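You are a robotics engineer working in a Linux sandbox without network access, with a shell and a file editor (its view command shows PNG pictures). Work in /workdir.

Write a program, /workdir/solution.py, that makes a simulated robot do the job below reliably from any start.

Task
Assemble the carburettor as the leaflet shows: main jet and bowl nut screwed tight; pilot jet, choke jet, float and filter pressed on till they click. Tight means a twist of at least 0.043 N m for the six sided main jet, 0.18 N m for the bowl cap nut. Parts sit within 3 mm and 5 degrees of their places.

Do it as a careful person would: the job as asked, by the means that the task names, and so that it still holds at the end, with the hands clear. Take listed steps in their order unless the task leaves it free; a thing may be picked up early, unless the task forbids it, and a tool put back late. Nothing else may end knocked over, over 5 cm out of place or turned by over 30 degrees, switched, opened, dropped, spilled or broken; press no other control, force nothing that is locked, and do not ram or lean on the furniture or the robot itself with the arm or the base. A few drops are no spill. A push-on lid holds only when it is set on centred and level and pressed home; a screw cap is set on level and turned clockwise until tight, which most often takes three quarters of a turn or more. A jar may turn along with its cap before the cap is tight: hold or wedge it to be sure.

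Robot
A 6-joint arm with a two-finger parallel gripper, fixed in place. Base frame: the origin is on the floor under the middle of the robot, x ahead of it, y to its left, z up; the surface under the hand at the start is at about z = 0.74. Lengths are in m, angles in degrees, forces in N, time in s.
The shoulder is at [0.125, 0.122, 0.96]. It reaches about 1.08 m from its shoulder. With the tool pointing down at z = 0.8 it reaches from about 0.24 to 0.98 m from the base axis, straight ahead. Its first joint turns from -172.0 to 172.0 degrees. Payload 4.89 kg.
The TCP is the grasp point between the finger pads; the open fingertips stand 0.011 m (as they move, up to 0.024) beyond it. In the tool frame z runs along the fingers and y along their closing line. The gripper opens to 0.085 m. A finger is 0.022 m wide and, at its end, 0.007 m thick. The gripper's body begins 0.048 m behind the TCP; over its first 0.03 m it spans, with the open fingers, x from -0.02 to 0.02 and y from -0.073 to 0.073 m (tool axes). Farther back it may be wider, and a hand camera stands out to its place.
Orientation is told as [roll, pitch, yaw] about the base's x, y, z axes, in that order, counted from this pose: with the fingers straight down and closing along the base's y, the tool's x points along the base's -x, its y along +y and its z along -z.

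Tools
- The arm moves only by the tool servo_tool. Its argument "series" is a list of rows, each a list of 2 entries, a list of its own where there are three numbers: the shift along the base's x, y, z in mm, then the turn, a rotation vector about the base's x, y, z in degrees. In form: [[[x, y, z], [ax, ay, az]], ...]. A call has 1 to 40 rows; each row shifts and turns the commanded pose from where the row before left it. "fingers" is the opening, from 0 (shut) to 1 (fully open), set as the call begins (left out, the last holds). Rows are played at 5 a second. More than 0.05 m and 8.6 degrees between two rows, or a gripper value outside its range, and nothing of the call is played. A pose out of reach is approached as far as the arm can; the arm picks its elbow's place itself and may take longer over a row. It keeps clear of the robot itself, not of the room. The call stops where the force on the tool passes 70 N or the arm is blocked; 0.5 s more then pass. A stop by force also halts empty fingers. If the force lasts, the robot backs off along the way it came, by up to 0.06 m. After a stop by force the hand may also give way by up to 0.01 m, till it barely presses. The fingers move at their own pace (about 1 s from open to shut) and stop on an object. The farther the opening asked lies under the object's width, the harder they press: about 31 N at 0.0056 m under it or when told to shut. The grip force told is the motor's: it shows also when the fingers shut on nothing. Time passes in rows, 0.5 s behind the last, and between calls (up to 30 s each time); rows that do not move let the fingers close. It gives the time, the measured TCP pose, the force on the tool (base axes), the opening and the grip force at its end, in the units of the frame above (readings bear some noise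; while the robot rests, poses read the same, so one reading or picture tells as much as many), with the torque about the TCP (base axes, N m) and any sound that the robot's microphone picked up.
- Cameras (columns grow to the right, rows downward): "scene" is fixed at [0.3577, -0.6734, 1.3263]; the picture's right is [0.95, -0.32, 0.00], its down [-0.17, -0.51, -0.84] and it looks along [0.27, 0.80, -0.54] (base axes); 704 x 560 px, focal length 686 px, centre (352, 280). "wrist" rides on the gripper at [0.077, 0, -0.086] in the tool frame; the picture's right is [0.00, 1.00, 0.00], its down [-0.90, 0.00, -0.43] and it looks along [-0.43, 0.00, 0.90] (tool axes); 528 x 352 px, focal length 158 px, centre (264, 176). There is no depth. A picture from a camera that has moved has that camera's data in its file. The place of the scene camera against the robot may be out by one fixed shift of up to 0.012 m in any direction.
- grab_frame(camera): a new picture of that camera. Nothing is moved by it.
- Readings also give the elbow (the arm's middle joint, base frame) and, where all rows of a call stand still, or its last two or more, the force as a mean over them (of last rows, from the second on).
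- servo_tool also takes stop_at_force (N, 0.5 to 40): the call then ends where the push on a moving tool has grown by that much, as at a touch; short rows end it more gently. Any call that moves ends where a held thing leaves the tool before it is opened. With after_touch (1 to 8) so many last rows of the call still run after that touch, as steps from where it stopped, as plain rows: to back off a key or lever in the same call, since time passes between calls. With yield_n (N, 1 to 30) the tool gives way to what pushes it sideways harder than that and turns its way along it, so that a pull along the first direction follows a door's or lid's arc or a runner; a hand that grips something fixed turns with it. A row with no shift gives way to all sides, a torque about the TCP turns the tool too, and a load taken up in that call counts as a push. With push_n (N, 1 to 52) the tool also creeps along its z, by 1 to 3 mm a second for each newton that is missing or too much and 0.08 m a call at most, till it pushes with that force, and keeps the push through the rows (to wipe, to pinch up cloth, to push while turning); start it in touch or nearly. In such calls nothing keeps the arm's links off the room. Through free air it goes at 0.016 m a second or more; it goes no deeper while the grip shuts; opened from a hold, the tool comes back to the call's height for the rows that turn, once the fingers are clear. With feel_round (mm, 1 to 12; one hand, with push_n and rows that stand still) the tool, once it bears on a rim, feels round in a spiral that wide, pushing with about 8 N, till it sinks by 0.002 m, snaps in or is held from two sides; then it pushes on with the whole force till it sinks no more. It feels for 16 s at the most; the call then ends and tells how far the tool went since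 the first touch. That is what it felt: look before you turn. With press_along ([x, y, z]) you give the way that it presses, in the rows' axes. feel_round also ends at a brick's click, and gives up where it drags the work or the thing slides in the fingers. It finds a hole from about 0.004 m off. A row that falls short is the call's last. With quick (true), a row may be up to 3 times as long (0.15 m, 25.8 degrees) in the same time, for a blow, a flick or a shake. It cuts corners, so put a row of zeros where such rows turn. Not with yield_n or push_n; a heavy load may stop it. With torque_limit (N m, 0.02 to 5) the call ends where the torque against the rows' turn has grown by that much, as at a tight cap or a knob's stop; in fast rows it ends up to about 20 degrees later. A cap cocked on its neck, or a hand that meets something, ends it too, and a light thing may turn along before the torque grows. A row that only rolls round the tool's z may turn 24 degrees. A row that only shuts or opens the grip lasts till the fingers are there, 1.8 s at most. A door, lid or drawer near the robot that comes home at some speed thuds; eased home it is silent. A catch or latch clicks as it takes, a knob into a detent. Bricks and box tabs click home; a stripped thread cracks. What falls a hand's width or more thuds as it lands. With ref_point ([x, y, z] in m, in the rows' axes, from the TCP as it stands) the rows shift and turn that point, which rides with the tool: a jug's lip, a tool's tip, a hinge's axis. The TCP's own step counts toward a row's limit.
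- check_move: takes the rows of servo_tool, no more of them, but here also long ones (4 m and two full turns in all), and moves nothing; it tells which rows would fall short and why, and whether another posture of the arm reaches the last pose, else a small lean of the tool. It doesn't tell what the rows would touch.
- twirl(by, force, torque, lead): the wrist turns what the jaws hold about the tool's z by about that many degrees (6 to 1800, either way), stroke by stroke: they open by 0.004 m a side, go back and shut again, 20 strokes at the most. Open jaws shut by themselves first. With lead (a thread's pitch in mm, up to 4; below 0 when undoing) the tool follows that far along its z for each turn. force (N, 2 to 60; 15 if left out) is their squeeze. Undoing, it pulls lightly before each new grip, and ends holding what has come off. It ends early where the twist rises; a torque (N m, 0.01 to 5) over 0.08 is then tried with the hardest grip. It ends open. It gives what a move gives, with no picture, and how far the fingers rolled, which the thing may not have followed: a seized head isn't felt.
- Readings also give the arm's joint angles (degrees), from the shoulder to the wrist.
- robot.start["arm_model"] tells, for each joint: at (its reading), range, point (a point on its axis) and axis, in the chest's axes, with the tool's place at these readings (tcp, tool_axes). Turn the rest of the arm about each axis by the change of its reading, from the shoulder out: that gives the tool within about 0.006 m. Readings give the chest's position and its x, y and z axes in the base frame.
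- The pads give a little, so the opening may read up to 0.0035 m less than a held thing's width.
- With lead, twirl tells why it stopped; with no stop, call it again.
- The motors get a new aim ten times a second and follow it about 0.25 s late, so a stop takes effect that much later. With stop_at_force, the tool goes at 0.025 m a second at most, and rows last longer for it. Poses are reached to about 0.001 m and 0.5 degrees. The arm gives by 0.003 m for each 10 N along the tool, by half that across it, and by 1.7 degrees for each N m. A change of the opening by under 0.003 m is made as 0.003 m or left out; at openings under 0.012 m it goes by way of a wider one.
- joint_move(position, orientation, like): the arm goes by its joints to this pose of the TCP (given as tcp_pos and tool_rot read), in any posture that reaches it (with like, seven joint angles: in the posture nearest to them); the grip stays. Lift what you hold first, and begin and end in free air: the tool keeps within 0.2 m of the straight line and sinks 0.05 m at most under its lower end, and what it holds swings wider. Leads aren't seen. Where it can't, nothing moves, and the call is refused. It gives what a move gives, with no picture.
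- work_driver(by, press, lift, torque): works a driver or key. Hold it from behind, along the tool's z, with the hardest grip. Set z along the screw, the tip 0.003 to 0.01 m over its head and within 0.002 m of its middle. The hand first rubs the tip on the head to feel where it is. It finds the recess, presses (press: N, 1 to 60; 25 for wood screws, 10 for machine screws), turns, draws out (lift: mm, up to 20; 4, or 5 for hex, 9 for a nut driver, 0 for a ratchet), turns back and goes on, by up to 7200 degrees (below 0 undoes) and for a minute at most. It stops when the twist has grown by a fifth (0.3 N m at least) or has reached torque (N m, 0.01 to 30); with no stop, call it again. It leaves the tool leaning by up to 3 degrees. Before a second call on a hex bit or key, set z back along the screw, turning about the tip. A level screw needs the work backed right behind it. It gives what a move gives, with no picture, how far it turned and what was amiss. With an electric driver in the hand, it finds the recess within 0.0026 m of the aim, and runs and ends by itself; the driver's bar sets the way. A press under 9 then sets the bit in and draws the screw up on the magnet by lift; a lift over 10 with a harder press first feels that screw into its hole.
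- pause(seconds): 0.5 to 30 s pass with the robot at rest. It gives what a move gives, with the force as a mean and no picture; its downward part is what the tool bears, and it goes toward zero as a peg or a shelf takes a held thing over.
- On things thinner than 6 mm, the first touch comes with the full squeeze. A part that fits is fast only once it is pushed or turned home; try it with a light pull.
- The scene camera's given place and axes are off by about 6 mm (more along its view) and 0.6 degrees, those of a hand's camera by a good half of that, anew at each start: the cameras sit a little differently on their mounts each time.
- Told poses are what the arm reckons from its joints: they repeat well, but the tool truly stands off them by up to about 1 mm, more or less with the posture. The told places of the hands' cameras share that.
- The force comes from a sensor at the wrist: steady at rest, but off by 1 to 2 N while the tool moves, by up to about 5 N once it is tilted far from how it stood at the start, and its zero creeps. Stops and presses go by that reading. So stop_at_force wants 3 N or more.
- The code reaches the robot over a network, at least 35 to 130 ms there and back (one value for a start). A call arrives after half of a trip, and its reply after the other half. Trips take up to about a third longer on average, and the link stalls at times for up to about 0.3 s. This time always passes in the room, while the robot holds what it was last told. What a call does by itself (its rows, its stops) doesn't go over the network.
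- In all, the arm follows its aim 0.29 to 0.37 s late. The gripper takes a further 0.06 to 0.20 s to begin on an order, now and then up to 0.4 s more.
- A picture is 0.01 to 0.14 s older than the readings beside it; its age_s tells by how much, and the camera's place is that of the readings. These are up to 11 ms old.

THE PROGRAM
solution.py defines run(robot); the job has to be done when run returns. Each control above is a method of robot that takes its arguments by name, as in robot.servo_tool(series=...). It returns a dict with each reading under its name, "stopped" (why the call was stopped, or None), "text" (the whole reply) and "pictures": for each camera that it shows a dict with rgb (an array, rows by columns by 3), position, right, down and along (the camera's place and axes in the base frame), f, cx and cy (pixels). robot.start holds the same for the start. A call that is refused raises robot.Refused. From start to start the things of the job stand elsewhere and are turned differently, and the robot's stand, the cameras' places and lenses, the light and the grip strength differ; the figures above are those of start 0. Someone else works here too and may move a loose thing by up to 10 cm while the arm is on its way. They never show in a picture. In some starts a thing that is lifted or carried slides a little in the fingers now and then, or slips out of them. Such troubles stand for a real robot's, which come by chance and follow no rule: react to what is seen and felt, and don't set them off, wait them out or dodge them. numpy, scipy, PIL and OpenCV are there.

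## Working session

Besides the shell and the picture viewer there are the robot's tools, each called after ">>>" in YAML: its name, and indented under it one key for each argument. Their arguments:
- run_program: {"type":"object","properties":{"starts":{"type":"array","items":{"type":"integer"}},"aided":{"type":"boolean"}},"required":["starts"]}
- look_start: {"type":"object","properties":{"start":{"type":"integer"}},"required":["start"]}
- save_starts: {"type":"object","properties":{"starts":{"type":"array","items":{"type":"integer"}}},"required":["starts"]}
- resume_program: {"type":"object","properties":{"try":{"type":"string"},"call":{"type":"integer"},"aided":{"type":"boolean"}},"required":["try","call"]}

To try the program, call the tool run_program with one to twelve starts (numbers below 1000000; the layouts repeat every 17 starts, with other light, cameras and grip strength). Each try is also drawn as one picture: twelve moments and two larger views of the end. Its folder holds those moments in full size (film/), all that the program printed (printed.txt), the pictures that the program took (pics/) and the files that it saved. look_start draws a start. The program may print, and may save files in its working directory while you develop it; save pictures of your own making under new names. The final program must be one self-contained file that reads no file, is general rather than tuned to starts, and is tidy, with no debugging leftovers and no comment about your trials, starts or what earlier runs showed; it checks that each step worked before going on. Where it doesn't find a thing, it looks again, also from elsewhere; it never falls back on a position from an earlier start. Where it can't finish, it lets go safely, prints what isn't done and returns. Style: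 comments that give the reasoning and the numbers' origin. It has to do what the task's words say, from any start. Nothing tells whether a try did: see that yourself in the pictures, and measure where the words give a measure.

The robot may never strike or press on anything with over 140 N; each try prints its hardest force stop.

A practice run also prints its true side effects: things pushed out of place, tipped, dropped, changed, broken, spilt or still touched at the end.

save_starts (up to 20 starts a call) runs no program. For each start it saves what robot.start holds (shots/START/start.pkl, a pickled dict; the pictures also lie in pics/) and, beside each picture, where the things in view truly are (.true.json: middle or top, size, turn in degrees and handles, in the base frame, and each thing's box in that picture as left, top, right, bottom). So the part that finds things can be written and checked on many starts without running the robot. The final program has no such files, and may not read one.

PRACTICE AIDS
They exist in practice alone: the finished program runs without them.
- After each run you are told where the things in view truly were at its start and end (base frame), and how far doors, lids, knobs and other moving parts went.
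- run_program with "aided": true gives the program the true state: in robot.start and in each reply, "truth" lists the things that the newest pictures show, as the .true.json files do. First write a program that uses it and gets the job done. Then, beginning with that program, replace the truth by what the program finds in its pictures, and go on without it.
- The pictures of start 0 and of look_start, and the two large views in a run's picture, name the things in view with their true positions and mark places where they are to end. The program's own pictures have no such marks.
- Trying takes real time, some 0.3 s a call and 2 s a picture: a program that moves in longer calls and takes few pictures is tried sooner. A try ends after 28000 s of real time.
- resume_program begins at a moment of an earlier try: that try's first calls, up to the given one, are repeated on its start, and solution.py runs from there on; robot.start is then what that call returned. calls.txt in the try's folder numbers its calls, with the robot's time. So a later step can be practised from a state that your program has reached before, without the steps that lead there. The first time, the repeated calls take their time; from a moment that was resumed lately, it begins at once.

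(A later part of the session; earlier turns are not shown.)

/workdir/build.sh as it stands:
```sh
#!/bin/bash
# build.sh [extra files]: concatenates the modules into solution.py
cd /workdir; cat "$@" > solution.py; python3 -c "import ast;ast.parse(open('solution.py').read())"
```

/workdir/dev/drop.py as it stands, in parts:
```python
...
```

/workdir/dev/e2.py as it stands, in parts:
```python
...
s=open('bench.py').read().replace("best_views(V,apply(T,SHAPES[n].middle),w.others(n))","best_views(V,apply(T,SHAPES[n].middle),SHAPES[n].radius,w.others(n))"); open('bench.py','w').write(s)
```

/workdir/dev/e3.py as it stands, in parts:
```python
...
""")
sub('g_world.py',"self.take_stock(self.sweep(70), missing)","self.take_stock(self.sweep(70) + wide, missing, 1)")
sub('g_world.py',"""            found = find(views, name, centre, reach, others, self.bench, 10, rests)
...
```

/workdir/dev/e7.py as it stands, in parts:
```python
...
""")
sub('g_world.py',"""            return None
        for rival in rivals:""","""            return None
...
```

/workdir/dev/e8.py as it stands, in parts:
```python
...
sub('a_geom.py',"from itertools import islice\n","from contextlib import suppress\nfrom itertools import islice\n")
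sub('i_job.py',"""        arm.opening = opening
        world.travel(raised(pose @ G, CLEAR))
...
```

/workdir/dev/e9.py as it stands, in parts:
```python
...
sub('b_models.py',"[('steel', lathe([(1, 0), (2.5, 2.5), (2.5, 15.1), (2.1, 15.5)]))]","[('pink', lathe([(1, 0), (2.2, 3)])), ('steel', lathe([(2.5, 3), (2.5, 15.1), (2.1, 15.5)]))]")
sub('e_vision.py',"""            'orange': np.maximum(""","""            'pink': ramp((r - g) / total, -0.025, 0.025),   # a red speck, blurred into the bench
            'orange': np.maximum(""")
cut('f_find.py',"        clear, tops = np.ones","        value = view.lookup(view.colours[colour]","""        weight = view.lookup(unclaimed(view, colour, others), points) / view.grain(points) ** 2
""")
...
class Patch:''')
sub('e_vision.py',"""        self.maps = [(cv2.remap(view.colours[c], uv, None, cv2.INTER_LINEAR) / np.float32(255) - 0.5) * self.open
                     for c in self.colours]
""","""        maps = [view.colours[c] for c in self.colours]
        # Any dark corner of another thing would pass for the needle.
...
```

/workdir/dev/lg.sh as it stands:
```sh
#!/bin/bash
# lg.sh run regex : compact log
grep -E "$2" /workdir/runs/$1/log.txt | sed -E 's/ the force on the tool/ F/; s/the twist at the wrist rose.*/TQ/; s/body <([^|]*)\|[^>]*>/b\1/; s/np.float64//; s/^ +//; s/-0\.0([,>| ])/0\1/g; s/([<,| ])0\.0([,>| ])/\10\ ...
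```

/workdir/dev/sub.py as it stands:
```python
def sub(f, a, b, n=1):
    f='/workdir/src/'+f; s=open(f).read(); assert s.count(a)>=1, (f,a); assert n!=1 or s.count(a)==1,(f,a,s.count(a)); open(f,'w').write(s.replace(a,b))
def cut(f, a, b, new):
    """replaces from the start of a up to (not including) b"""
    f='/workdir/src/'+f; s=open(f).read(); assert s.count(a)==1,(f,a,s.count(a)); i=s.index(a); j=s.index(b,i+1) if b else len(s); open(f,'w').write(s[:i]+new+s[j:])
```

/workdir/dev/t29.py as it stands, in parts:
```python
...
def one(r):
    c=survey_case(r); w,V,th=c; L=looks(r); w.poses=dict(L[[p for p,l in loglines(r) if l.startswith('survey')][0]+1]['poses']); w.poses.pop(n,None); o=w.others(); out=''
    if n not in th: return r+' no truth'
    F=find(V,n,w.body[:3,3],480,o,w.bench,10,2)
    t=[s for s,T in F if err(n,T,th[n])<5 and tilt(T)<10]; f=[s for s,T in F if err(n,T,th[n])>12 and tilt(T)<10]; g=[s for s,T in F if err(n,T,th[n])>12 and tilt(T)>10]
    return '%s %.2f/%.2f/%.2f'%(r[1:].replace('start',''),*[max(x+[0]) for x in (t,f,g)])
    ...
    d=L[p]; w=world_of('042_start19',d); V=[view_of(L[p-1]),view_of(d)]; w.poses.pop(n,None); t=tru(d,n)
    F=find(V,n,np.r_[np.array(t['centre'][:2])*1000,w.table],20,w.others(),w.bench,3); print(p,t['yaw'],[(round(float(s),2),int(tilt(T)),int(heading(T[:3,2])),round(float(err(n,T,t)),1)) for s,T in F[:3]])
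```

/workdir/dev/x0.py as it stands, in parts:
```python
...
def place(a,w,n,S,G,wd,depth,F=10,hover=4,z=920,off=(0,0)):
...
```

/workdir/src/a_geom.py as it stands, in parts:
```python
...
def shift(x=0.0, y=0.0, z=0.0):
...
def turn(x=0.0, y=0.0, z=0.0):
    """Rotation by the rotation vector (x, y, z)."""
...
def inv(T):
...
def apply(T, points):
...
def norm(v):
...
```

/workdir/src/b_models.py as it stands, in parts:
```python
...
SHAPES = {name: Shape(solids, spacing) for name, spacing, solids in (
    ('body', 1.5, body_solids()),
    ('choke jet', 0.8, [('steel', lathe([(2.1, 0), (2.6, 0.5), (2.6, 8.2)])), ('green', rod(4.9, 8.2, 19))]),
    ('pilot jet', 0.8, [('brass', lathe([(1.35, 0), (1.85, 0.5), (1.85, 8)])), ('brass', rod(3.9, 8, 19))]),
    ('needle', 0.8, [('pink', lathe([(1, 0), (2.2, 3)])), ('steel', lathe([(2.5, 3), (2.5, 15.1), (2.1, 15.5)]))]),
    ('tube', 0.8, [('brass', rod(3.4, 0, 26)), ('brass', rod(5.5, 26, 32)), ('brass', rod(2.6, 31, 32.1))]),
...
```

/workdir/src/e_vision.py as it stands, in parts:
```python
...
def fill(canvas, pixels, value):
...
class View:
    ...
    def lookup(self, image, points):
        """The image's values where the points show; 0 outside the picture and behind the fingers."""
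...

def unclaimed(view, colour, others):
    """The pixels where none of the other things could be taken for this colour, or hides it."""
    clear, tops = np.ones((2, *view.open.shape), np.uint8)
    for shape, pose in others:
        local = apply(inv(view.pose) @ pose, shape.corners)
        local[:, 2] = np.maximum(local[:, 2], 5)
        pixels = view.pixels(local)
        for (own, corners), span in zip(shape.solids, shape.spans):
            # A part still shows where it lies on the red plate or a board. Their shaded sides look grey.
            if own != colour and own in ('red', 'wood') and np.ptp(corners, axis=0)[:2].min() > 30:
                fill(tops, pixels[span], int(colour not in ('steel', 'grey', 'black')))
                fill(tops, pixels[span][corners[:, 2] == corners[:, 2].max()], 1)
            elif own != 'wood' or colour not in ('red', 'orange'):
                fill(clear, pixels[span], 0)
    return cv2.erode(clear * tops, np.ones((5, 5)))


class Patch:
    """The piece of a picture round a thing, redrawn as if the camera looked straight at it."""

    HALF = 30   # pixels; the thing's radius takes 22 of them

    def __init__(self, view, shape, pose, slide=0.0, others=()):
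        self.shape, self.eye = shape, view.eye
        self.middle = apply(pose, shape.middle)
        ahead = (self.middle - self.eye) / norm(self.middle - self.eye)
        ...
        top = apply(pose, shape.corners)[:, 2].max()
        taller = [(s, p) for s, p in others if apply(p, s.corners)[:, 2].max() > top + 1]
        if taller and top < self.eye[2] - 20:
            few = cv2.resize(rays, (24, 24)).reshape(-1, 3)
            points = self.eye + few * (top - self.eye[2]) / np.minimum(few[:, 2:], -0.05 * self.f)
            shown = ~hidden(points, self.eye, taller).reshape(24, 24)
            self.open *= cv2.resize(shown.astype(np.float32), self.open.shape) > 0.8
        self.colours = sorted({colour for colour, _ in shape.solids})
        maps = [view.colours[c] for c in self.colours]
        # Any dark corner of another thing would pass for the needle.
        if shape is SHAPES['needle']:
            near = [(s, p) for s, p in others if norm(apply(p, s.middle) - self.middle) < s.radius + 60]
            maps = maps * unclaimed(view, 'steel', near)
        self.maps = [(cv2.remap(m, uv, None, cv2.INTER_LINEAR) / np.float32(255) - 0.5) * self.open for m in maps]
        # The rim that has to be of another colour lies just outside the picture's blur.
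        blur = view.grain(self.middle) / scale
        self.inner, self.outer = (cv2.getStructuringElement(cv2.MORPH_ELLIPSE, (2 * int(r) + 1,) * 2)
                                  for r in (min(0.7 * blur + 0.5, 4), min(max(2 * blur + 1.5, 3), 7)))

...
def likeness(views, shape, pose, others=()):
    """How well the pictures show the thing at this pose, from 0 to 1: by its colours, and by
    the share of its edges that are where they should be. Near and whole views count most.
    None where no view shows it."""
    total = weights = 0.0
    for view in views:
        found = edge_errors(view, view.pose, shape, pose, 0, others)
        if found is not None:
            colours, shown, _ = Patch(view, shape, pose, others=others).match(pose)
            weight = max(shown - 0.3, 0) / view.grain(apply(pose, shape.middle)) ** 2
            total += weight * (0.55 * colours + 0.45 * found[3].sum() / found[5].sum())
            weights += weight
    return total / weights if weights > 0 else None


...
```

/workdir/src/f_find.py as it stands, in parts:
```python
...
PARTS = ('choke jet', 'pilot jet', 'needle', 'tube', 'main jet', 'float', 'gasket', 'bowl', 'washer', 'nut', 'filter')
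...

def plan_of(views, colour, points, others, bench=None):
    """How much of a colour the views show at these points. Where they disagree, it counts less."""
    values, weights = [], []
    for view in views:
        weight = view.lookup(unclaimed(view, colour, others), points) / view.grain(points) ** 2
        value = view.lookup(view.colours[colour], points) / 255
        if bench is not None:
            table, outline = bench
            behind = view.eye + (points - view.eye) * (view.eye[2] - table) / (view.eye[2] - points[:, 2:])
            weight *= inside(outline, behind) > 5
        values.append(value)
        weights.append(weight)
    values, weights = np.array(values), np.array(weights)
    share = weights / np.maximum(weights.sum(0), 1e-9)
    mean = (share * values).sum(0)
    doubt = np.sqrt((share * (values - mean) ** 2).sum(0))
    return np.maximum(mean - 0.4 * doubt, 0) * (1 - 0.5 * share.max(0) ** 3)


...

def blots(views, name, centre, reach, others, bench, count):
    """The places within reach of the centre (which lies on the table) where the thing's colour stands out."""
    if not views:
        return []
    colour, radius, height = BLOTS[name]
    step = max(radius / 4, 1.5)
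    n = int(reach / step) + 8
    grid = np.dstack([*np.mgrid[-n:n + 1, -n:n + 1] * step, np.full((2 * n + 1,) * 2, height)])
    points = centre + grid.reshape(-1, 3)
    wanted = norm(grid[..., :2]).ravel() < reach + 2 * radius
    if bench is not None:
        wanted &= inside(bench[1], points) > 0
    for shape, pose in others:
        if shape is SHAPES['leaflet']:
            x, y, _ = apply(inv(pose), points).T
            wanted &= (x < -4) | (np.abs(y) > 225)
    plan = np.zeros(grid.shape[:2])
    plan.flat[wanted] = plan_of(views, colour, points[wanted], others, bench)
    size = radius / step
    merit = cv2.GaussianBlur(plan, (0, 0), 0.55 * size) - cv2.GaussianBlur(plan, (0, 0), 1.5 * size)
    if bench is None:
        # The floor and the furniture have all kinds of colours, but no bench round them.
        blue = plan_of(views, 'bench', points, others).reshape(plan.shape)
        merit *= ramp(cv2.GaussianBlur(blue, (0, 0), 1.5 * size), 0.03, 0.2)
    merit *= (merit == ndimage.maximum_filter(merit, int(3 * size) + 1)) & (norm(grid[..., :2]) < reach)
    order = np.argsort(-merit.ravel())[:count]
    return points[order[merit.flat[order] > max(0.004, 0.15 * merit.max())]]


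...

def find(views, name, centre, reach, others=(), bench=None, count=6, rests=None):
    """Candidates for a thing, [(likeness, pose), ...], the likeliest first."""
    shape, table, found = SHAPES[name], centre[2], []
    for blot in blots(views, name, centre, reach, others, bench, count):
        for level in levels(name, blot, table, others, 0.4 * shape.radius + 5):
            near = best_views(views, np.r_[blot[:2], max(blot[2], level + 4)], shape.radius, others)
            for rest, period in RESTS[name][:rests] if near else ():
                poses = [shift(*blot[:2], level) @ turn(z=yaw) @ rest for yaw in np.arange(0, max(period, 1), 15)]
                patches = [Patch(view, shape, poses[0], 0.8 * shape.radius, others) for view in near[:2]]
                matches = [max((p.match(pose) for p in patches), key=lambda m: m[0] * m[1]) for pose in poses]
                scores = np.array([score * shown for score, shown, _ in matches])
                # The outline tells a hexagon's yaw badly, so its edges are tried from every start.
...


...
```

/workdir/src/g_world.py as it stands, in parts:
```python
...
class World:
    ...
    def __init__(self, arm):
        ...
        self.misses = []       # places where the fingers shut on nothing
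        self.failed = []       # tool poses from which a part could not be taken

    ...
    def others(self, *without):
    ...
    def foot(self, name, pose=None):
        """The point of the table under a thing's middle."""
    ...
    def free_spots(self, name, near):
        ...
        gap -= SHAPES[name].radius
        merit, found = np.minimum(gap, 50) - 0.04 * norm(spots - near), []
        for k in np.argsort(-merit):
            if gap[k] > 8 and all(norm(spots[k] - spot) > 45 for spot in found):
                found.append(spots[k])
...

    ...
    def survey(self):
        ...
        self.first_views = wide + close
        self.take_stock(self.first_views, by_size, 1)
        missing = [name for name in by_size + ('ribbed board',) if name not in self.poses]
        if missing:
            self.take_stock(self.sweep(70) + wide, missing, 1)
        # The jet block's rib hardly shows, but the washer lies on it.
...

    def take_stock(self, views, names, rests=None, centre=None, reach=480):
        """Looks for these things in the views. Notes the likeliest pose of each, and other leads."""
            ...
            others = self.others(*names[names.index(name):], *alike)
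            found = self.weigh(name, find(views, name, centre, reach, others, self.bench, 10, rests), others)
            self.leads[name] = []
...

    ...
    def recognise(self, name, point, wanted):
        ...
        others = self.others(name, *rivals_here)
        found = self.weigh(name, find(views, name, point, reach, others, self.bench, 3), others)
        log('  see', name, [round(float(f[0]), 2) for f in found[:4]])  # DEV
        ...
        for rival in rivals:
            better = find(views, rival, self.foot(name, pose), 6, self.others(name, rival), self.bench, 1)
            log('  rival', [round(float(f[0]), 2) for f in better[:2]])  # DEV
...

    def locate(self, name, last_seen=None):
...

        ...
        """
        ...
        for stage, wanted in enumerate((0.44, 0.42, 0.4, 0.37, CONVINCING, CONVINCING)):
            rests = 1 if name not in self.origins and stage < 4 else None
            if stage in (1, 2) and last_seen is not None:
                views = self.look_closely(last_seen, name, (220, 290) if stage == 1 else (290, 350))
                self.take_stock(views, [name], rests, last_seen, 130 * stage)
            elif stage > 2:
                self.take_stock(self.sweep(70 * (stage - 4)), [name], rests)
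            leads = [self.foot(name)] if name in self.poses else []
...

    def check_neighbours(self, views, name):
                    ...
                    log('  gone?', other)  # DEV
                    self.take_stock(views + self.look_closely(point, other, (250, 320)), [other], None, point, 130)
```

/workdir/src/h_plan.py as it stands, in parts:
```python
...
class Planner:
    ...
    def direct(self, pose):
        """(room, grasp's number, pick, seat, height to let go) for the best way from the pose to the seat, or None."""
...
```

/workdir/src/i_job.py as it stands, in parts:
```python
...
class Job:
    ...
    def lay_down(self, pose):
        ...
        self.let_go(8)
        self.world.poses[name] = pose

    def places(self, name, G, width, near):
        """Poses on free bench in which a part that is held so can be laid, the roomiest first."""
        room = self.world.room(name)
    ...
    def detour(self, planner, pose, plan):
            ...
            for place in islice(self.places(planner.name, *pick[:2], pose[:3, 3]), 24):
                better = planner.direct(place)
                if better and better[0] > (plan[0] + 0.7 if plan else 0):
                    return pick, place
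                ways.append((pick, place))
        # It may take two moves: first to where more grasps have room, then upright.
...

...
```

View /workdir/v/a.png

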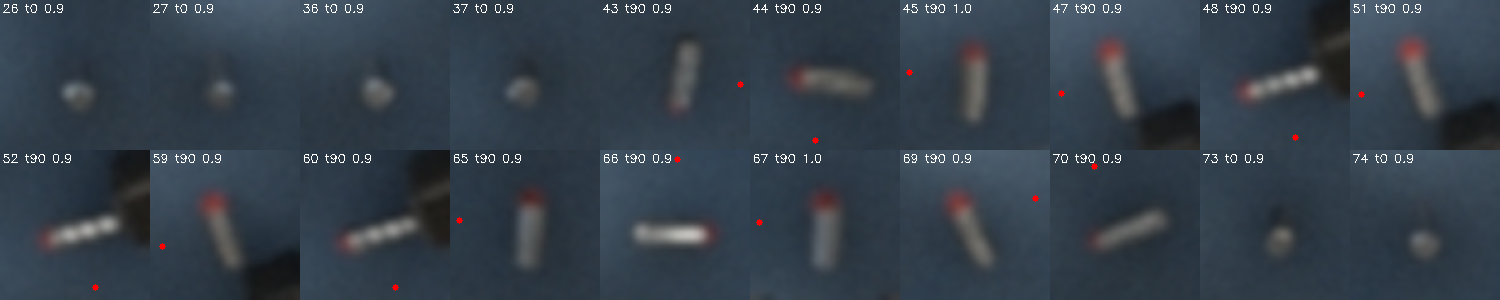

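```bash
cd /workdir/dev && cat > e10.py <<'E'
from sub import *
cut('e_vision.py',"        maps = [view.colours[c] for c in self.colours]","        # The rim that has","""        self.maps = [(cv2.remap(view.colours[c], uv, None, cv2.INTER_LINEAR) / np.float32(255) - 0.5) * self.open
                     for c in self.colours]
""")
cut('e_vision.py',"def unclaimed","class Patch:",'''def unclaimed(view, colour, others, on_boards=True):
    """The pixels where none of the other things could be taken for this colour, or hides it."""
    clear, tops = np.ones((2, *view.open.shape), np.uint8)
    for shape, pose in others:
        local = apply(inv(view.pose) @ pose, shape.corners)
        local[:, 2] = np.maximum(local[:, 2], 5)
        pixels = view.pixels(local)
        for (own, corners), span in zip(shape.solids, shape.spans):
            # A part still shows where it lies on the red plate or a board. Their shaded sides look grey.
            if own != colour and own in ('red', 'wood') and np.ptp(corners, axis=0)[:2].min() > 30:
                if colour in ('steel', 'grey', 'black'):
                    fill(tops, pixels[span], 0)
                    fill(tops, pixels[span][corners[:, 2] == corners[:, 2].max()], int(on_boards))
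            elif own != 'wood' or colour not in ('red', 'orange'):
                fill(clear, pixels[span], 0)
    return cv2.erode(clear * tops, np.ones((5, 5)))


''')
sub('e_vision.py',"""            total += weight * (0.55 * colours + 0.45 * found[3].sum() / found[5].sum())
""","""            score = 0.55 * colours + 0.45 * found[3].sum() / found[5].sum()
            # Any dark corner of another thing would pass for the needle.
            if shape is SHAPES['needle']:
                near = [(s, p) for s, p in others if norm(apply(p, s.middle) - pose[:3, 3]) < s.radius + 60]
                score *= 0.4 + 0.6 * view.lookup(unclaimed(view, 'steel', near), found[0]).mean()
            total += weight * score
""")
sub('f_find.py',"def plan_of(views, colour, points, others, bench=None):","def plan_of(views, colour, points, others, bench=None, on_boards=False):")
sub('f_find.py',"unclaimed(view, colour, others), points)","unclaimed(view, colour, others, on_boards), points)")
sub('f_find.py',"def blots(views, name, centre, reach, others, bench, count):","def blots(views, name, centre, reach, others, bench, count, on_boards):")
sub('f_find.py',"plan_of(views, colour, points[wanted], others, bench)","plan_of(views, colour, points[wanted], others, bench, on_boards)")
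sub('f_find.py',"    return points[order[merit.flat[order] > max(0.004, 0.15 * merit.max())]]","    return list(points[order[merit.flat[order] > max(0.004, 0.15 * merit.max())]])")
sub('f_find.py',"""    for blot in blots(views, name, centre, reach, others, bench, count):
""","""    places = blots(views, name, centre, reach, others, bench, count, False)
    if fallen:
        places += [blot for blot in blots(views, name, centre, reach, others, bench, count, True)
                   if all(norm(blot - place) > 0.5 * shape.radius for place in places)]
    for blot in places:
""")
sub('f_find.py',"count=6, rests=None):\n    \"\"\"Candidates for a thing, [(likeness, pose), ...], the likeliest first.\"\"\"","count=6, fallen=False):\n    \"\"\"Candidates for a thing, [(likeness, pose), ...], the likeliest first.\n\n    One that has `fallen` may rest in any way and on anything; otherwise it is as things are set out.\n    \"\"\"")
sub('f_find.py',"RESTS[name][:rests] if near","RESTS[name][:None if fallen else 1] if near")
sub('g_world.py',"by_size, 1)","by_size)"); sub('g_world.py',"missing, 1)","missing)")
sub('g_world.py',"def take_stock(self, views, names, rests=None,","def take_stock(self, views, names, fallen=False,")
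sub('g_world.py',"self.bench, 10, rests)","self.bench, 10, fallen)")
sub('g_world.py',"others, self.bench, 3), others)","others, self.bench, 3, True), others)")
sub('g_world.py',"self.others(name, rival), self.bench, 1)","self.others(name, rival), self.bench, 1, True)")
sub('g_world.py',"rests = 1 if name not in self.origins and stage < 4 else None","fallen = name in self.origins or stage > 3")
sub('g_world.py',"[name], rests, last_seen","[name], fallen, last_seen"); sub('g_world.py',"[name], rests)","[name], fallen)")
sub('g_world.py',"[other], None, point, 130)","[other], other in PARTS, point, 130)")
E
python3 e10.py; sed -i 's/w.bench,10,2)/w.bench,10,True)/; s/w.bench,3); print/w.bench,3,True); print/' t29.py; export OMP_NUM_THREADS=1 OPENBLAS_NUM_THREADS=1; python3 t29.py; python3 bench.py close '^0(37|41)' needle
```

```text
37_19 0.58/0.38/0.36; 37_21 0.49/0.31/0.27; 37_23 0.71/0.27/0.39; 37_24 0.52/0.15/0.48; 37_25 0.41/0.28/0.34; 37_26 0.55/0.33/0.34; 37_28 0.56/0.39/0.50; 37_29 0.62/0.36/0.30; 37_31 0.42/0.28/0.45; 37_32 0.48/0.23/0.33; 37_33 0.38/0.21/0.30; 37_34 0.74/0.30/0.30; 41_18 0.58/0.17/0.29; 41_20 0.60/0.20/0.40; 41_26 0.54/0.28/0.25; 41_30 0.51/0.20/0.29; 41_35 0.62/0.20/0.30; 41_36 0.41/0.26/0.26; 41_45 0.44/0.27/0.38; 41_47 0.70/0.17/0.27; 41_50 0.56/0.22/0.34; 41_63 0.57/0.20/0.26; 42_21 0.49/0.31/0.51; 42_33 0.41/0.26/0.40
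44 2.0 [(0.58, 90, 90, 1.6), (0.48, 90, -89, 1.3), (0.32, 0, 124, 7.4)]
48 30.0 [(0.49, 89, 117, 1.6), (0.49, 89, 118, 1.3), (0.37, 90, -61, 1.7)]
52 30.0 [(0.5, 90, 119, 0.8), (0.35, 89, -62, 1.3), (0.31, 0, 163, 5.5)]
60 30.0 [(0.48, 89, 117, 1.6), (0.37, 90, -61, 1.5), (0.31, 0, 177, 5.5)]
66 -150.0 [(0.58, 89, -60, 1.8), (0.41, 89, 118, 2.7), (0.27, 180, 24, 6.7)]
70 -150.0 [(0.55, 90, 118, 1.1), (0.36, 90, -58, 1.6), (0.33, 0, 165, 5.6)]
needle 20 score min/10%/med 0.42 0.46 0.61 err med 1.1 | 37_24/p27 s0.42 e1.3 t0/0 41_35/p21 s0.43 e1.1 t0/0
```

```bash
cd /workdir/dev && cat > e11.py <<'E'
from sub import *
sub('i_job.py',"""                better = planner.direct(place)
                if better and better[0] > (plan[0] + 0.7 if plan else 0):
                    return pick, place
""","""                # It won't lie there just as planned.
                nearly = (shift(*place[:3, 3] + (d, d, 0)) @ turn(z=2 * d) @ shift(*-place[:3, 3]) @ place for d in (0, -3, 3))
                if all((planner.direct(T) or [0])[0] > (plan[0] + 0.7 if plan else 0) for T in nearly):
                    return pick, place
""")
sub('i_job.py',"""        self.world.poses[name] = pose

    def places""","""        self.world.poses[name] = pose
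        self.world.used.append(self.world.foot(name))

    def places""")
sub('g_world.py',"""        self.failed = []  ""","""        self.used = []         # places where a part has been laid down
        self.failed = []  """)
sub('g_world.py',"""        merit, found = np.minimum(gap, 50) - 0.04 * norm(spots - near), []
""","""        merit, found = np.minimum(gap, 50) - 0.04 * norm(spots - near), []
        merit -= 10 * sum(norm(spots - spot) < 30 for spot in self.used)
""")
E
python3 e11.py; echo "DEV['go on'] = True" >> drop.py; cd ..; ./build.sh src/[a-j]_*.py dev/drop.py
```

```text
(no output)
```

>>> run_program:
  starts: [21,33,22,27]
  aided: true

```text
start 21: the program ran to its end; ended at 3393 s after 1479 calls; force stops 0; side effects: none; picture: runs/043_start21/film.png
truly, at the start (base frame, m): float needle middle [0.463, 0.003, 0.748], turned 76.0 degrees; emulsion tube middle [0.471, 0.149, 0.756], turned -100.0 degrees; bowl gasket middle [0.557, -0.122, 0.755], turned -62.0 degrees; drilled float bowl middle [0.664, -0.09, 0.756], turned 77.0 degrees; fibre washer middle [0.642, 0.173, 0.758], turned -91.0 degrees; pilot jet middle [0.755, 0.311, 0.744], turned -99.0 degrees; choke jet middle [0.555, 0.1, 0.745], turned 41.0 degrees; six sided main jet middle [0.603, 0.319, 0.744], turned -116.0 degrees; twin float middle [0.717, 0.211, 0.749], turned -35.0 degrees; bowl cap nut middle [0.834, -0.171, 0.751], turned 145.0 degrees; fuel filter middle [0.523, -0.191, 0.751], turned 0.0 degrees; jet block middle [0.618, 0.219, 0.748], turned -91.0 degrees; carburettor leaflet middle [0.922, 0.114, 0.873], turned -92.0 degrees; ribbed board middle [0.557, -0.122, 0.747], turned -62.0 degrees
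truly, at the end (base frame, m): bowl gasket middle [0.65, 0.061, 0.821], turned -90.0 degrees; drilled float bowl middle [0.65, 0.06, 0.837], turned 90.0 degrees; fibre washer middle [0.65, 0.06, 0.854], turned 62.0 degrees; six sided main jet middle [0.71, 0.3, 0.746], turned 62.0 degrees; bowl cap nut middle [0.65, 0.06, 0.866], turned 166.0 degrees; fuel filter middle [0.676, 0.01, 0.84], turned 85.0 degrees; ribbed board middle [0.557, -0.122, 0.747], turned -62.0 degrees; peg block middle [0.69, -0.21, 0.748], turned -90.0 degrees; carburettor leaflet middle [0.922, 0.114, 0.873], turned -92.0 degrees; jet block middle [0.618, 0.221, 0.748], turned -94.0 degrees; fifteen amp fuse middle [0.657, -0.34, 0.759], turned -90.0 degrees; ten amp fuse middle [0.603, -0.34, 0.759], turned -90.0 degrees; twenty amp fuse middle [0.657, -0.37, 0.759], turned -90.0 degrees; thirty amp fuse middle [0.603, -0.37, 0.759], turned -90.0 degrees; slotted block middle [0.63, -0.385, 0.748], turned -90.0 degrees; fifteen amp fuse middle [0.657, -0.4, 0.759], turned -90.0 degrees
choke jet: it slipped out of the fingers
pilot jet: it slipped out of the fingers
needle: it slipped out of the fingers
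tube: it slipped out of the fingers
main jet: it slipped out of the fingers
main jet: the hand has no room to take it
main jet: the hand has no room to take it
main jet: the hand has no room to take it
main jet: the hand has no room to take it
main jet: the hand has no room to take it
main jet: the hand has no room to take it
main jet: the hand has no room to take it
main jet: the hand has no room to take it
main jet: the hand has no room to take it
float: it slipped out of the fingers
gasket: it slipped out of the fingers
bowl: it slipped out of the fingers
washer: the fingers did not close on it
washer: it slipped out of the fingers
washer: the fingers did not close on it
washer: the fingers did not close on it
washer: the fingers did not close on it
nut: it slipped out of the fingers
filter: it slipped out of the fingers
Not fitted: main jet

start 33: the program ran to its end; ended at 7045 s after 2451 calls; force stops 0; side effects: none; picture: runs/043_start33/film.png
truly, at the start (base frame, m): float needle middle [0.624, 0.286, 0.748], turned -100.0 degrees; emulsion tube middle [0.638, -0.005, 0.756], turned -116.0 degrees; bowl gasket middle [0.608, -0.194, 0.755], turned -94.0 degrees; drilled float bowl middle [0.755, -0.205, 0.756], turned 157.0 degrees; fibre washer middle [0.685, 0.112, 0.758], turned -83.0 degrees; pilot jet middle [0.805, 0.009, 0.744], turned 2.0 degrees; choke jet middle [0.75, 0.244, 0.745], turned -8.0 degrees; six sided main jet middle [0.757, 0.162, 0.744], turned 79.0 degrees; twin float middle [0.581, 0.028, 0.749], turned 76.0 degrees; bowl cap nut middle [0.575, -0.08, 0.751], turned 65.0 degrees; fuel filter middle [0.651, -0.301, 0.751], turned 62.0 degrees; jet block middle [0.655, 0.154, 0.748], turned -83.0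 degrees
truly, at the end (base frame, m): float needle middle [0.716, -0.04, 0.832], turned -89.0 degrees; bowl gasket middle [0.7, -0.04, 0.821], turned -89.0 degrees; drilled float bowl middle [0.76, 0.201, 0.756], turned 0.0 degrees; fibre washer middle [0.7, -0.04, 0.83], turned -168.0 degrees; pilot jet middle [0.679, -0.027, 0.835], turned -164.0 degrees; choke jet middle [0.679, -0.053, 0.835], turned -109.0 degrees; twin float middle [0.56, 0.08, 0.763], turned 99.0 degrees; bowl cap nut middle [0.7, -0.04, 0.866], turned 45.0 degrees; fuel filter middle [0.726, -0.09, 0.84], turned -173.0 degrees; ribbed board middle [0.606, -0.194, 0.747], turned -94.0 degrees; carburettor leaflet middle [0.966, -0.077, 0.873], turned -90.0 degrees; peg block middle [0.74, -0.31, 0.748], turned -90.0 degrees; jet block middle [0.655, 0.154, 0.748], turned -83.0 degrees; fifteen amp fuse middle [0.707, -0.44, 0.759], turned -90.0 degrees; ten amp fuse middle [0.653, -0.44, 0.759], turned -90.0 degrees; twenty amp fuse middle [0.707, -0.47, 0.759], turned -90.0 degrees
choke jet: it slipped out of the fingers
pilot jet: it slipped out of the fingers
needle: it slipped out of the fingers
needle: the hand has no room to take it
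tube: it slipped out of the fingers
main jet: it slipped out of the fingers
float: it slipped out of the fingers
float: the hand has no room to take it
float: the hand has no room to take it
float: the hand has no room to take it
float: the hand has no room to take it
float: the hand has no room to take it
float: the hand has no room to take it
float: the hand has no room to take it
float: the hand has no room to take it
float: the hand has no room to take it
gasket: it slipped out of the fingers
bowl: it slipped out of the fingers
bowl: the hand has no room to take it
bowl: the hand has no room to take it
bowl: the hand has no room to take it
bowl: the hand has no room to take it
bowl: the hand has no room to take it
bowl: the hand has no room to take it
bowl: the hand has no room to take it
bowl: the hand has no room to take it
bowl: the hand has no room to take it
washer: it slipped out of the fingers
washer: it is not seen in its place
washer: it was not found on the bench
washer: it was not found on the bench
nut: it slipped out of the fingers
filter: it slipped out of the fingers
Not fitted: float, bowl, washer

start 22: the program ran to its end; ended at 2466 s after 1098 calls; force stops 0; side effects: none; picture: runs/043_start22/film.png
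truly, at the start (base frame, m): emulsion tube middle [0.729, 0.017, 0.756], turned 70.0 degrees; bowl gasket middle [0.541, -0.14, 0.755], turned -99.0 degrees; drilled float bowl middle [0.73, -0.211, 0.756], turned 101.0 degrees; fibre washer middle [0.608, 0.15, 0.758], turned -84.0 degrees; pilot jet middle [0.496, 0.044, 0.744], turned 86.0 degrees; choke jet middle [0.527, 0.017, 0.745], turned -107.0 degrees; twin float middle [0.753, 0.197, 0.749], turned -84.0 degrees; bowl cap nut middle [0.5, -0.279, 0.751], turned 23.0 degrees; fuel filter middle [0.621, -0.299, 0.751], turned 125.0 degrees; jet block middle [0.578, 0.192, 0.748], turned -84.0 degrees
truly, at the end (base frame, m): bowl gasket middle [0.65, -0.04, 0.821], turned -90.0 degrees; drilled float bowl middle [0.65, -0.04, 0.837], turned 90.0 degrees; bowl cap nut middle [0.65, -0.04, 0.866], turned -150.0 degrees; fuel filter middle [0.676, -0.09, 0.84], turned -84.0 degrees; ribbed board middle [0.535, -0.139, 0.747], turned -94.0 degrees; carburettor leaflet middle [0.919, 0.006, 0.873], turned -87.0 degrees; peg block middle [0.673, -0.342, 0.748], turned -86.0 degrees; jet block middle [0.578, 0.192, 0.748], turned -84.0 degrees
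choke jet: it slipped out of the fingers
pilot jet: it slipped out of the fingers
needle: it slipped out of the fingers
needle: it slipped out of the fingers
needle: it slipped out of the fingers
tube: it slipped out of the fingers
main jet: it slipped out of the fingers
float: it slipped out of the fingers
gasket: it slipped out of the fingers
gasket: it slipped out of the fingers
gasket: it slipped out of the fingers
gasket: the fingers did not close on it
gasket: the fingers did not close on it
bowl: it slipped out of the fingers
washer: it slipped out of the fingers
nut: it slipped out of the fingers
nut: it slipped out of the fingers
nut: it slipped out of the fingers
filter: it slipped out of the fingers
The carburettor is assembled.

start 27: the program ran to its end; ended at 3390 s after 1404 calls; force stops 0; side effects: fuel filter on the floor; picture: runs/043_start27/film.png
truly, at the start (base frame, m): emulsion tube middle [0.592, -0.031, 0.756], turned 61.0 degrees; bowl gasket middle [0.59, -0.279, 0.755], turned -101.0 degrees; drilled float bowl middle [0.495, -0.051, 0.756], turned 28.0 degrees; fibre washer middle [0.702, 0.069, 0.758], turned -56.0 degrees; pilot jet middle [0.573, -0.071, 0.744], turned -107.0 degrees; choke jet middle [0.737, -0.084, 0.745], turned -61.0 degrees; six sided main jet middle [0.563, -0.156, 0.744], turned -28.0 degrees; twin float middle [0.525, 0.227, 0.749], turned -156.0 degrees; bowl cap nut middle [0.659, -0.293, 0.751], turned 81.0 degrees; fuel filter middle [0.457, -0.136, 0.751], turned -173.0 degrees; ribbed board middle [0.59, -0.279, 0.747], turned -101.0 degrees; peg block middle [0.69, -0.36, 0.748], turned -90.0 degrees; ten amp fuse middle [0.603, -0.49, 0.759], turned -90.0 degrees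; fifteen amp fuse middle [0.657, -0.49, 0.759], turned -90.0 degrees; thirty amp fuse middle [0.603, -0.52, 0.759], turned -90.0 degrees; twenty amp fuse middle [0.657, -0.52, 0.759], turned -90.0 degrees
truly, at the end (base frame, m): bowl gasket middle [0.65, -0.09, 0.821], turned -90.0 degrees; drilled float bowl middle [0.65, -0.09, 0.837], turned 90.0 degrees; six sided main jet middle [0.593, -0.105, 0.744], turned 1.0 degrees; bowl cap nut middle [0.65, -0.09, 0.866], turned -31.0 degrees; ten amp fuse middle [0.603, -0.49, 0.759], turned -90.0 degrees; thirty amp fuse middle [0.603, -0.52, 0.759], turned -90.0 degrees; fifteen amp fuse middle [0.657, -0.49, 0.759], turned -90.0 degrees; ten amp fuse middle [0.603, -0.55, 0.759], turned -90.0 degrees; twenty amp fuse middle [0.657, -0.52, 0.759], turned -90.0 degrees; fifteen amp fuse middle [0.657, -0.55, 0.759], turned -90.0 degrees; slotted block middle [0.63, -0.535, 0.748], turned -90.0 degrees; five amp fuse middle [0.657, -0.58, 0.759], turned -90.0 degrees; peg block middle [0.69, -0.36, 0.748], turned -90.0 degrees; ribbed board middle [0.59, -0.279, 0.747], turned -101.0 degrees; fuse cover middle [0.52, -0.77, 0.75], turned -90.0 degrees; fuse panel leaflet middle [0.889, -0.77, 0.873], turned -90.0 degrees
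choke jet: it slipped out of the fingers
pilot jet: it slipped out of the fingers
pilot jet: it slipped out of the fingers
needle: it slipped out of the fingers
tube: it slipped out of the fingers
tube: it slipped out of the fingers
tube: the fingers did not close on it
main jet: it slipped out of the fingers
main jet: the fingers did not close on it
main jet: it slipped out of the fingers
main jet: the fingers did not close on it
main jet: the fingers did not close on it
main jet: the fingers did not close on it
main jet: the fingers did not close on it
main jet: it was not found on the bench
float: it slipped out of the fingers
float: it slipped out of the fingers
float: it did not click
float: it slipped out of the fingers
float: it does not go into its place
float: the hand has no room to take it
float: the hand has no room to take it
float: it does not go into its place
float: it slipped out of the fingers
gasket: it slipped out of the fingers
bowl: it slipped out of the fingers
washer: it slipped out of the fingers
washer: the fingers did not close on it
nut: it slipped out of the fingers
filter: it slipped out of the fingers
filter: it was not found on the bench
filter: it was not found on the bench
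Not fitted: main jet, filter
```

```bash
cd /workdir; grep -h DROP runs/043_*/log.txt | sed -E 's/^ *[0-9]+ p[0-9]+ DROP //; s/\|[^>]*>/>/; s/\.[0-9]//g' | sort | awk '{printf "%s; ", $0} END{print ""}'; dev/lg.sh 043_start21 "main jet|detour" 120 | sed -n 8,20p; dev/lg.sh 043_start27 "main jet|detour|at part|felt" 120 | sed -n '/main jet/,$p' | sed -n 14,48p
```

```text
bowl <-155,39,137> -> -155,39,15 0; bowl <12,-149,138> -> 12,-149,15 0; bowl <27,-83,143> -> 58,-133,15 180; bowl <59,-128,140> -> 53,-124,15 0; choke jet <-104,34,105> -> -132,81,4 90; choke jet <-87,46,45> -> -122,-5,4 90; choke jet <1,69,141> -> 92,91,4 90; choke jet <37,-93,111> -> 176,-205,4 90; filter <-175,-55,150> -> -1505,-971,-665 65; filter <-2,-160,85> -> -66,-154,14 113; filter <-45,-237,75> -> -81,-107,10 90; filter <46,-149,78> -> 68,-136,10 90; float <-35,14,147> -> -82,45,22 90; float <-62,169,99> -> -132,111,8 180; float <104,237,105> -> 107,233,8 0; float <52,113,112> -> 33,144,15 15; gasket <-61,-188,118> -> -60,-188,14 0; gasket <-78,-70,159> -> -77,-68,11 13; gasket <-81,-135,158> -> -80,-134,8 13; gasket <-93,-182,97> -> -93,-182,14 0; main jet <-20,102,148> -> -146,46,5 180; main jet <-26,-20,144> -> -66,-18,3 90; main jet <11,74,116> -> None None; main jet <58,207,148> -> 56,207,3 90; needle <-187,-56,96> -> -193,-55,2 90; needle <-21,130,101> -> -10,131,12 90; needle <-76,-97,39> -> -85,-81,2 90; needle <-9,-136,37> -> -12,-142,2 90; nut <-125,-39,115> -> -124,-38,10 0; nut <-70,-109,106> -> -70,-109,10 0; nut <112,-142,91> -> 112,-141,10 0; nut <5,-122,91> -> 5,-122,10 0; pilot jet <-152,94,69> -> -161,76,3 90; pilot jet <-61,79,81> -> -63,27,3 90; pilot jet <53,126,148> -> -14,97,3 90; pilot jet <65,164,84> -> 45,172,3 90; tube <-58,59,121> -> -60,36,3 87; tube <-63,35,101>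 -> -70,6,3 87; tube <-79,39,110> -> -81,7,3 87; tube <79,55,121> -> 106,120,3 87; washer <-3,43,149> -> -69,51,0 0; washer <-42,189,104> -> -19,156,0 0; washer <-5,39,146> -> -82,98,10 0; washer <37,113,148> -> 16,108,10 180; 
682 p86 grip main jet 10.40 33.40
690 p88 DROP main jet <-20.6,102.4,148.2|-43.8,-15.7,-29.8> -> -146.2,46.9,5.9 180
690 p88 TROUBLE main jet it slipped out of the fingers
690 p89 SLIP main jet <-20.6,102.4,148.2|-43.8,-15.7,-29.8> TRUE -125.2,-60.2,-146.6 tilt 180
717 p93   see main jet []
732 p97   see main jet [0.63, 0.62, 0.61, 0.54]
732 p97 plan main jet <504.5,105.0,752.7|-178.8,-20.7,0> None
732 p97 detour <530.2,99.2,752.7|180.0,0,0.0>
748 p98 last look main jet 0.61 TRUE -0.5,1.0,-0.4 tilt 180
757 p98 grip main jet 10.40 33.50
766 p99 laid main jet -0.39
777 p101   see main jet [0.65, 0.64, 0.63, 0.54]
777 p101 plan main jet <530.7,99.0,752.7|-164.7,-72.5,0> None
1015 p121 felt -0.68
1015 p121 at part <-0.7,0.1,0.5|-0.1,0.1,0.2>  F
1016 p121 grip main jet 0.00 15.20
1018 p121 TROUBLE main jet the fingers did not close on it
1038 p123   see main jet [0.69, 0.62, 0.62, 0.62]
1038 p123 plan main jet <577.7,-110.7,744.7|-121.1,-12.4,-121.1> None
1038 p123 detour <555.9,-170.4,744.7|0,-90.0,0>
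1066 p124 last look main jet 0.65 TRUE 1.1,0.5,-0.7 tilt 90
1072 p124 felt -0.48
1072 p124 at part <0.3,-0.6,0.6|0.3,0.3,-0.2>  F
1073 p124 grip main jet 9.50 25.30
1074 p124 TROUBLE main jet it slipped out of the fingers
1074 p125 SLIP main jet <-71.4,-20.5,19.3|-122.2,-11.7,-121.6> TRUE 2.7,0.6,-15.5 tilt 90
1095 p129   see main jet [0.69, 0.61, 0.61, 0.61]
1095 p129 plan main jet <580.7,-112.4,744.7|-112.2,-27.0,-112.2> None
1095 p129 detour <546.4,-165.0,744.7|90.7,-52.4,90.7>
1126 p130 last look main jet 0.72 TRUE 0.7,0.5,-0.7 tilt 90
1131 p130 felt -0.48
1131 p130 at part <-0.4,0.3,0.6|-0.3,0,0.2>  F
1133 p130 grip main jet 0.00 19.80
1134 p130 TROUBLE main jet the fingers did not close on it
1148 p132   see main jet [0.66, 0.57, 0.55, 0.55]
1148 p132 plan main jet <586.4,-104.3,744.7|126.8,-1.0,126.8> None
1148 p132 detour <546.4,-165.0,744.7|90.7,-52.4,90.7>
1183 p133 last look main jet 0.69 TRUE 0.3,-0.6,-0.7 tilt 90
1191 p133 felt -0.48
1191 p133 at part <-0.1,0.3,0.9|0.2,0,-0.1>  F
1192 p133 grip main jet 0.00 15.20
1195 p133 TROUBLE main jet the fingers did not close on it
1223 p135   see main jet [0.69, 0.59, 0.58, 0.58]
1223 p135 plan main jet <586.5,-104.8,744.7|-126.8,-1.0,-126.8> None
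1223 p135 detour <544.1,-167.3,744.7|110.4,-29.6,110.4>
1261 p136 last look main jet 0.65 TRUE 0.2,-0.3,-0.7 tilt 90
1269 p136 felt -0.78
1269 p136 at part <0.8,0,0.1|-0.1,-0.3,0.1>  F
```

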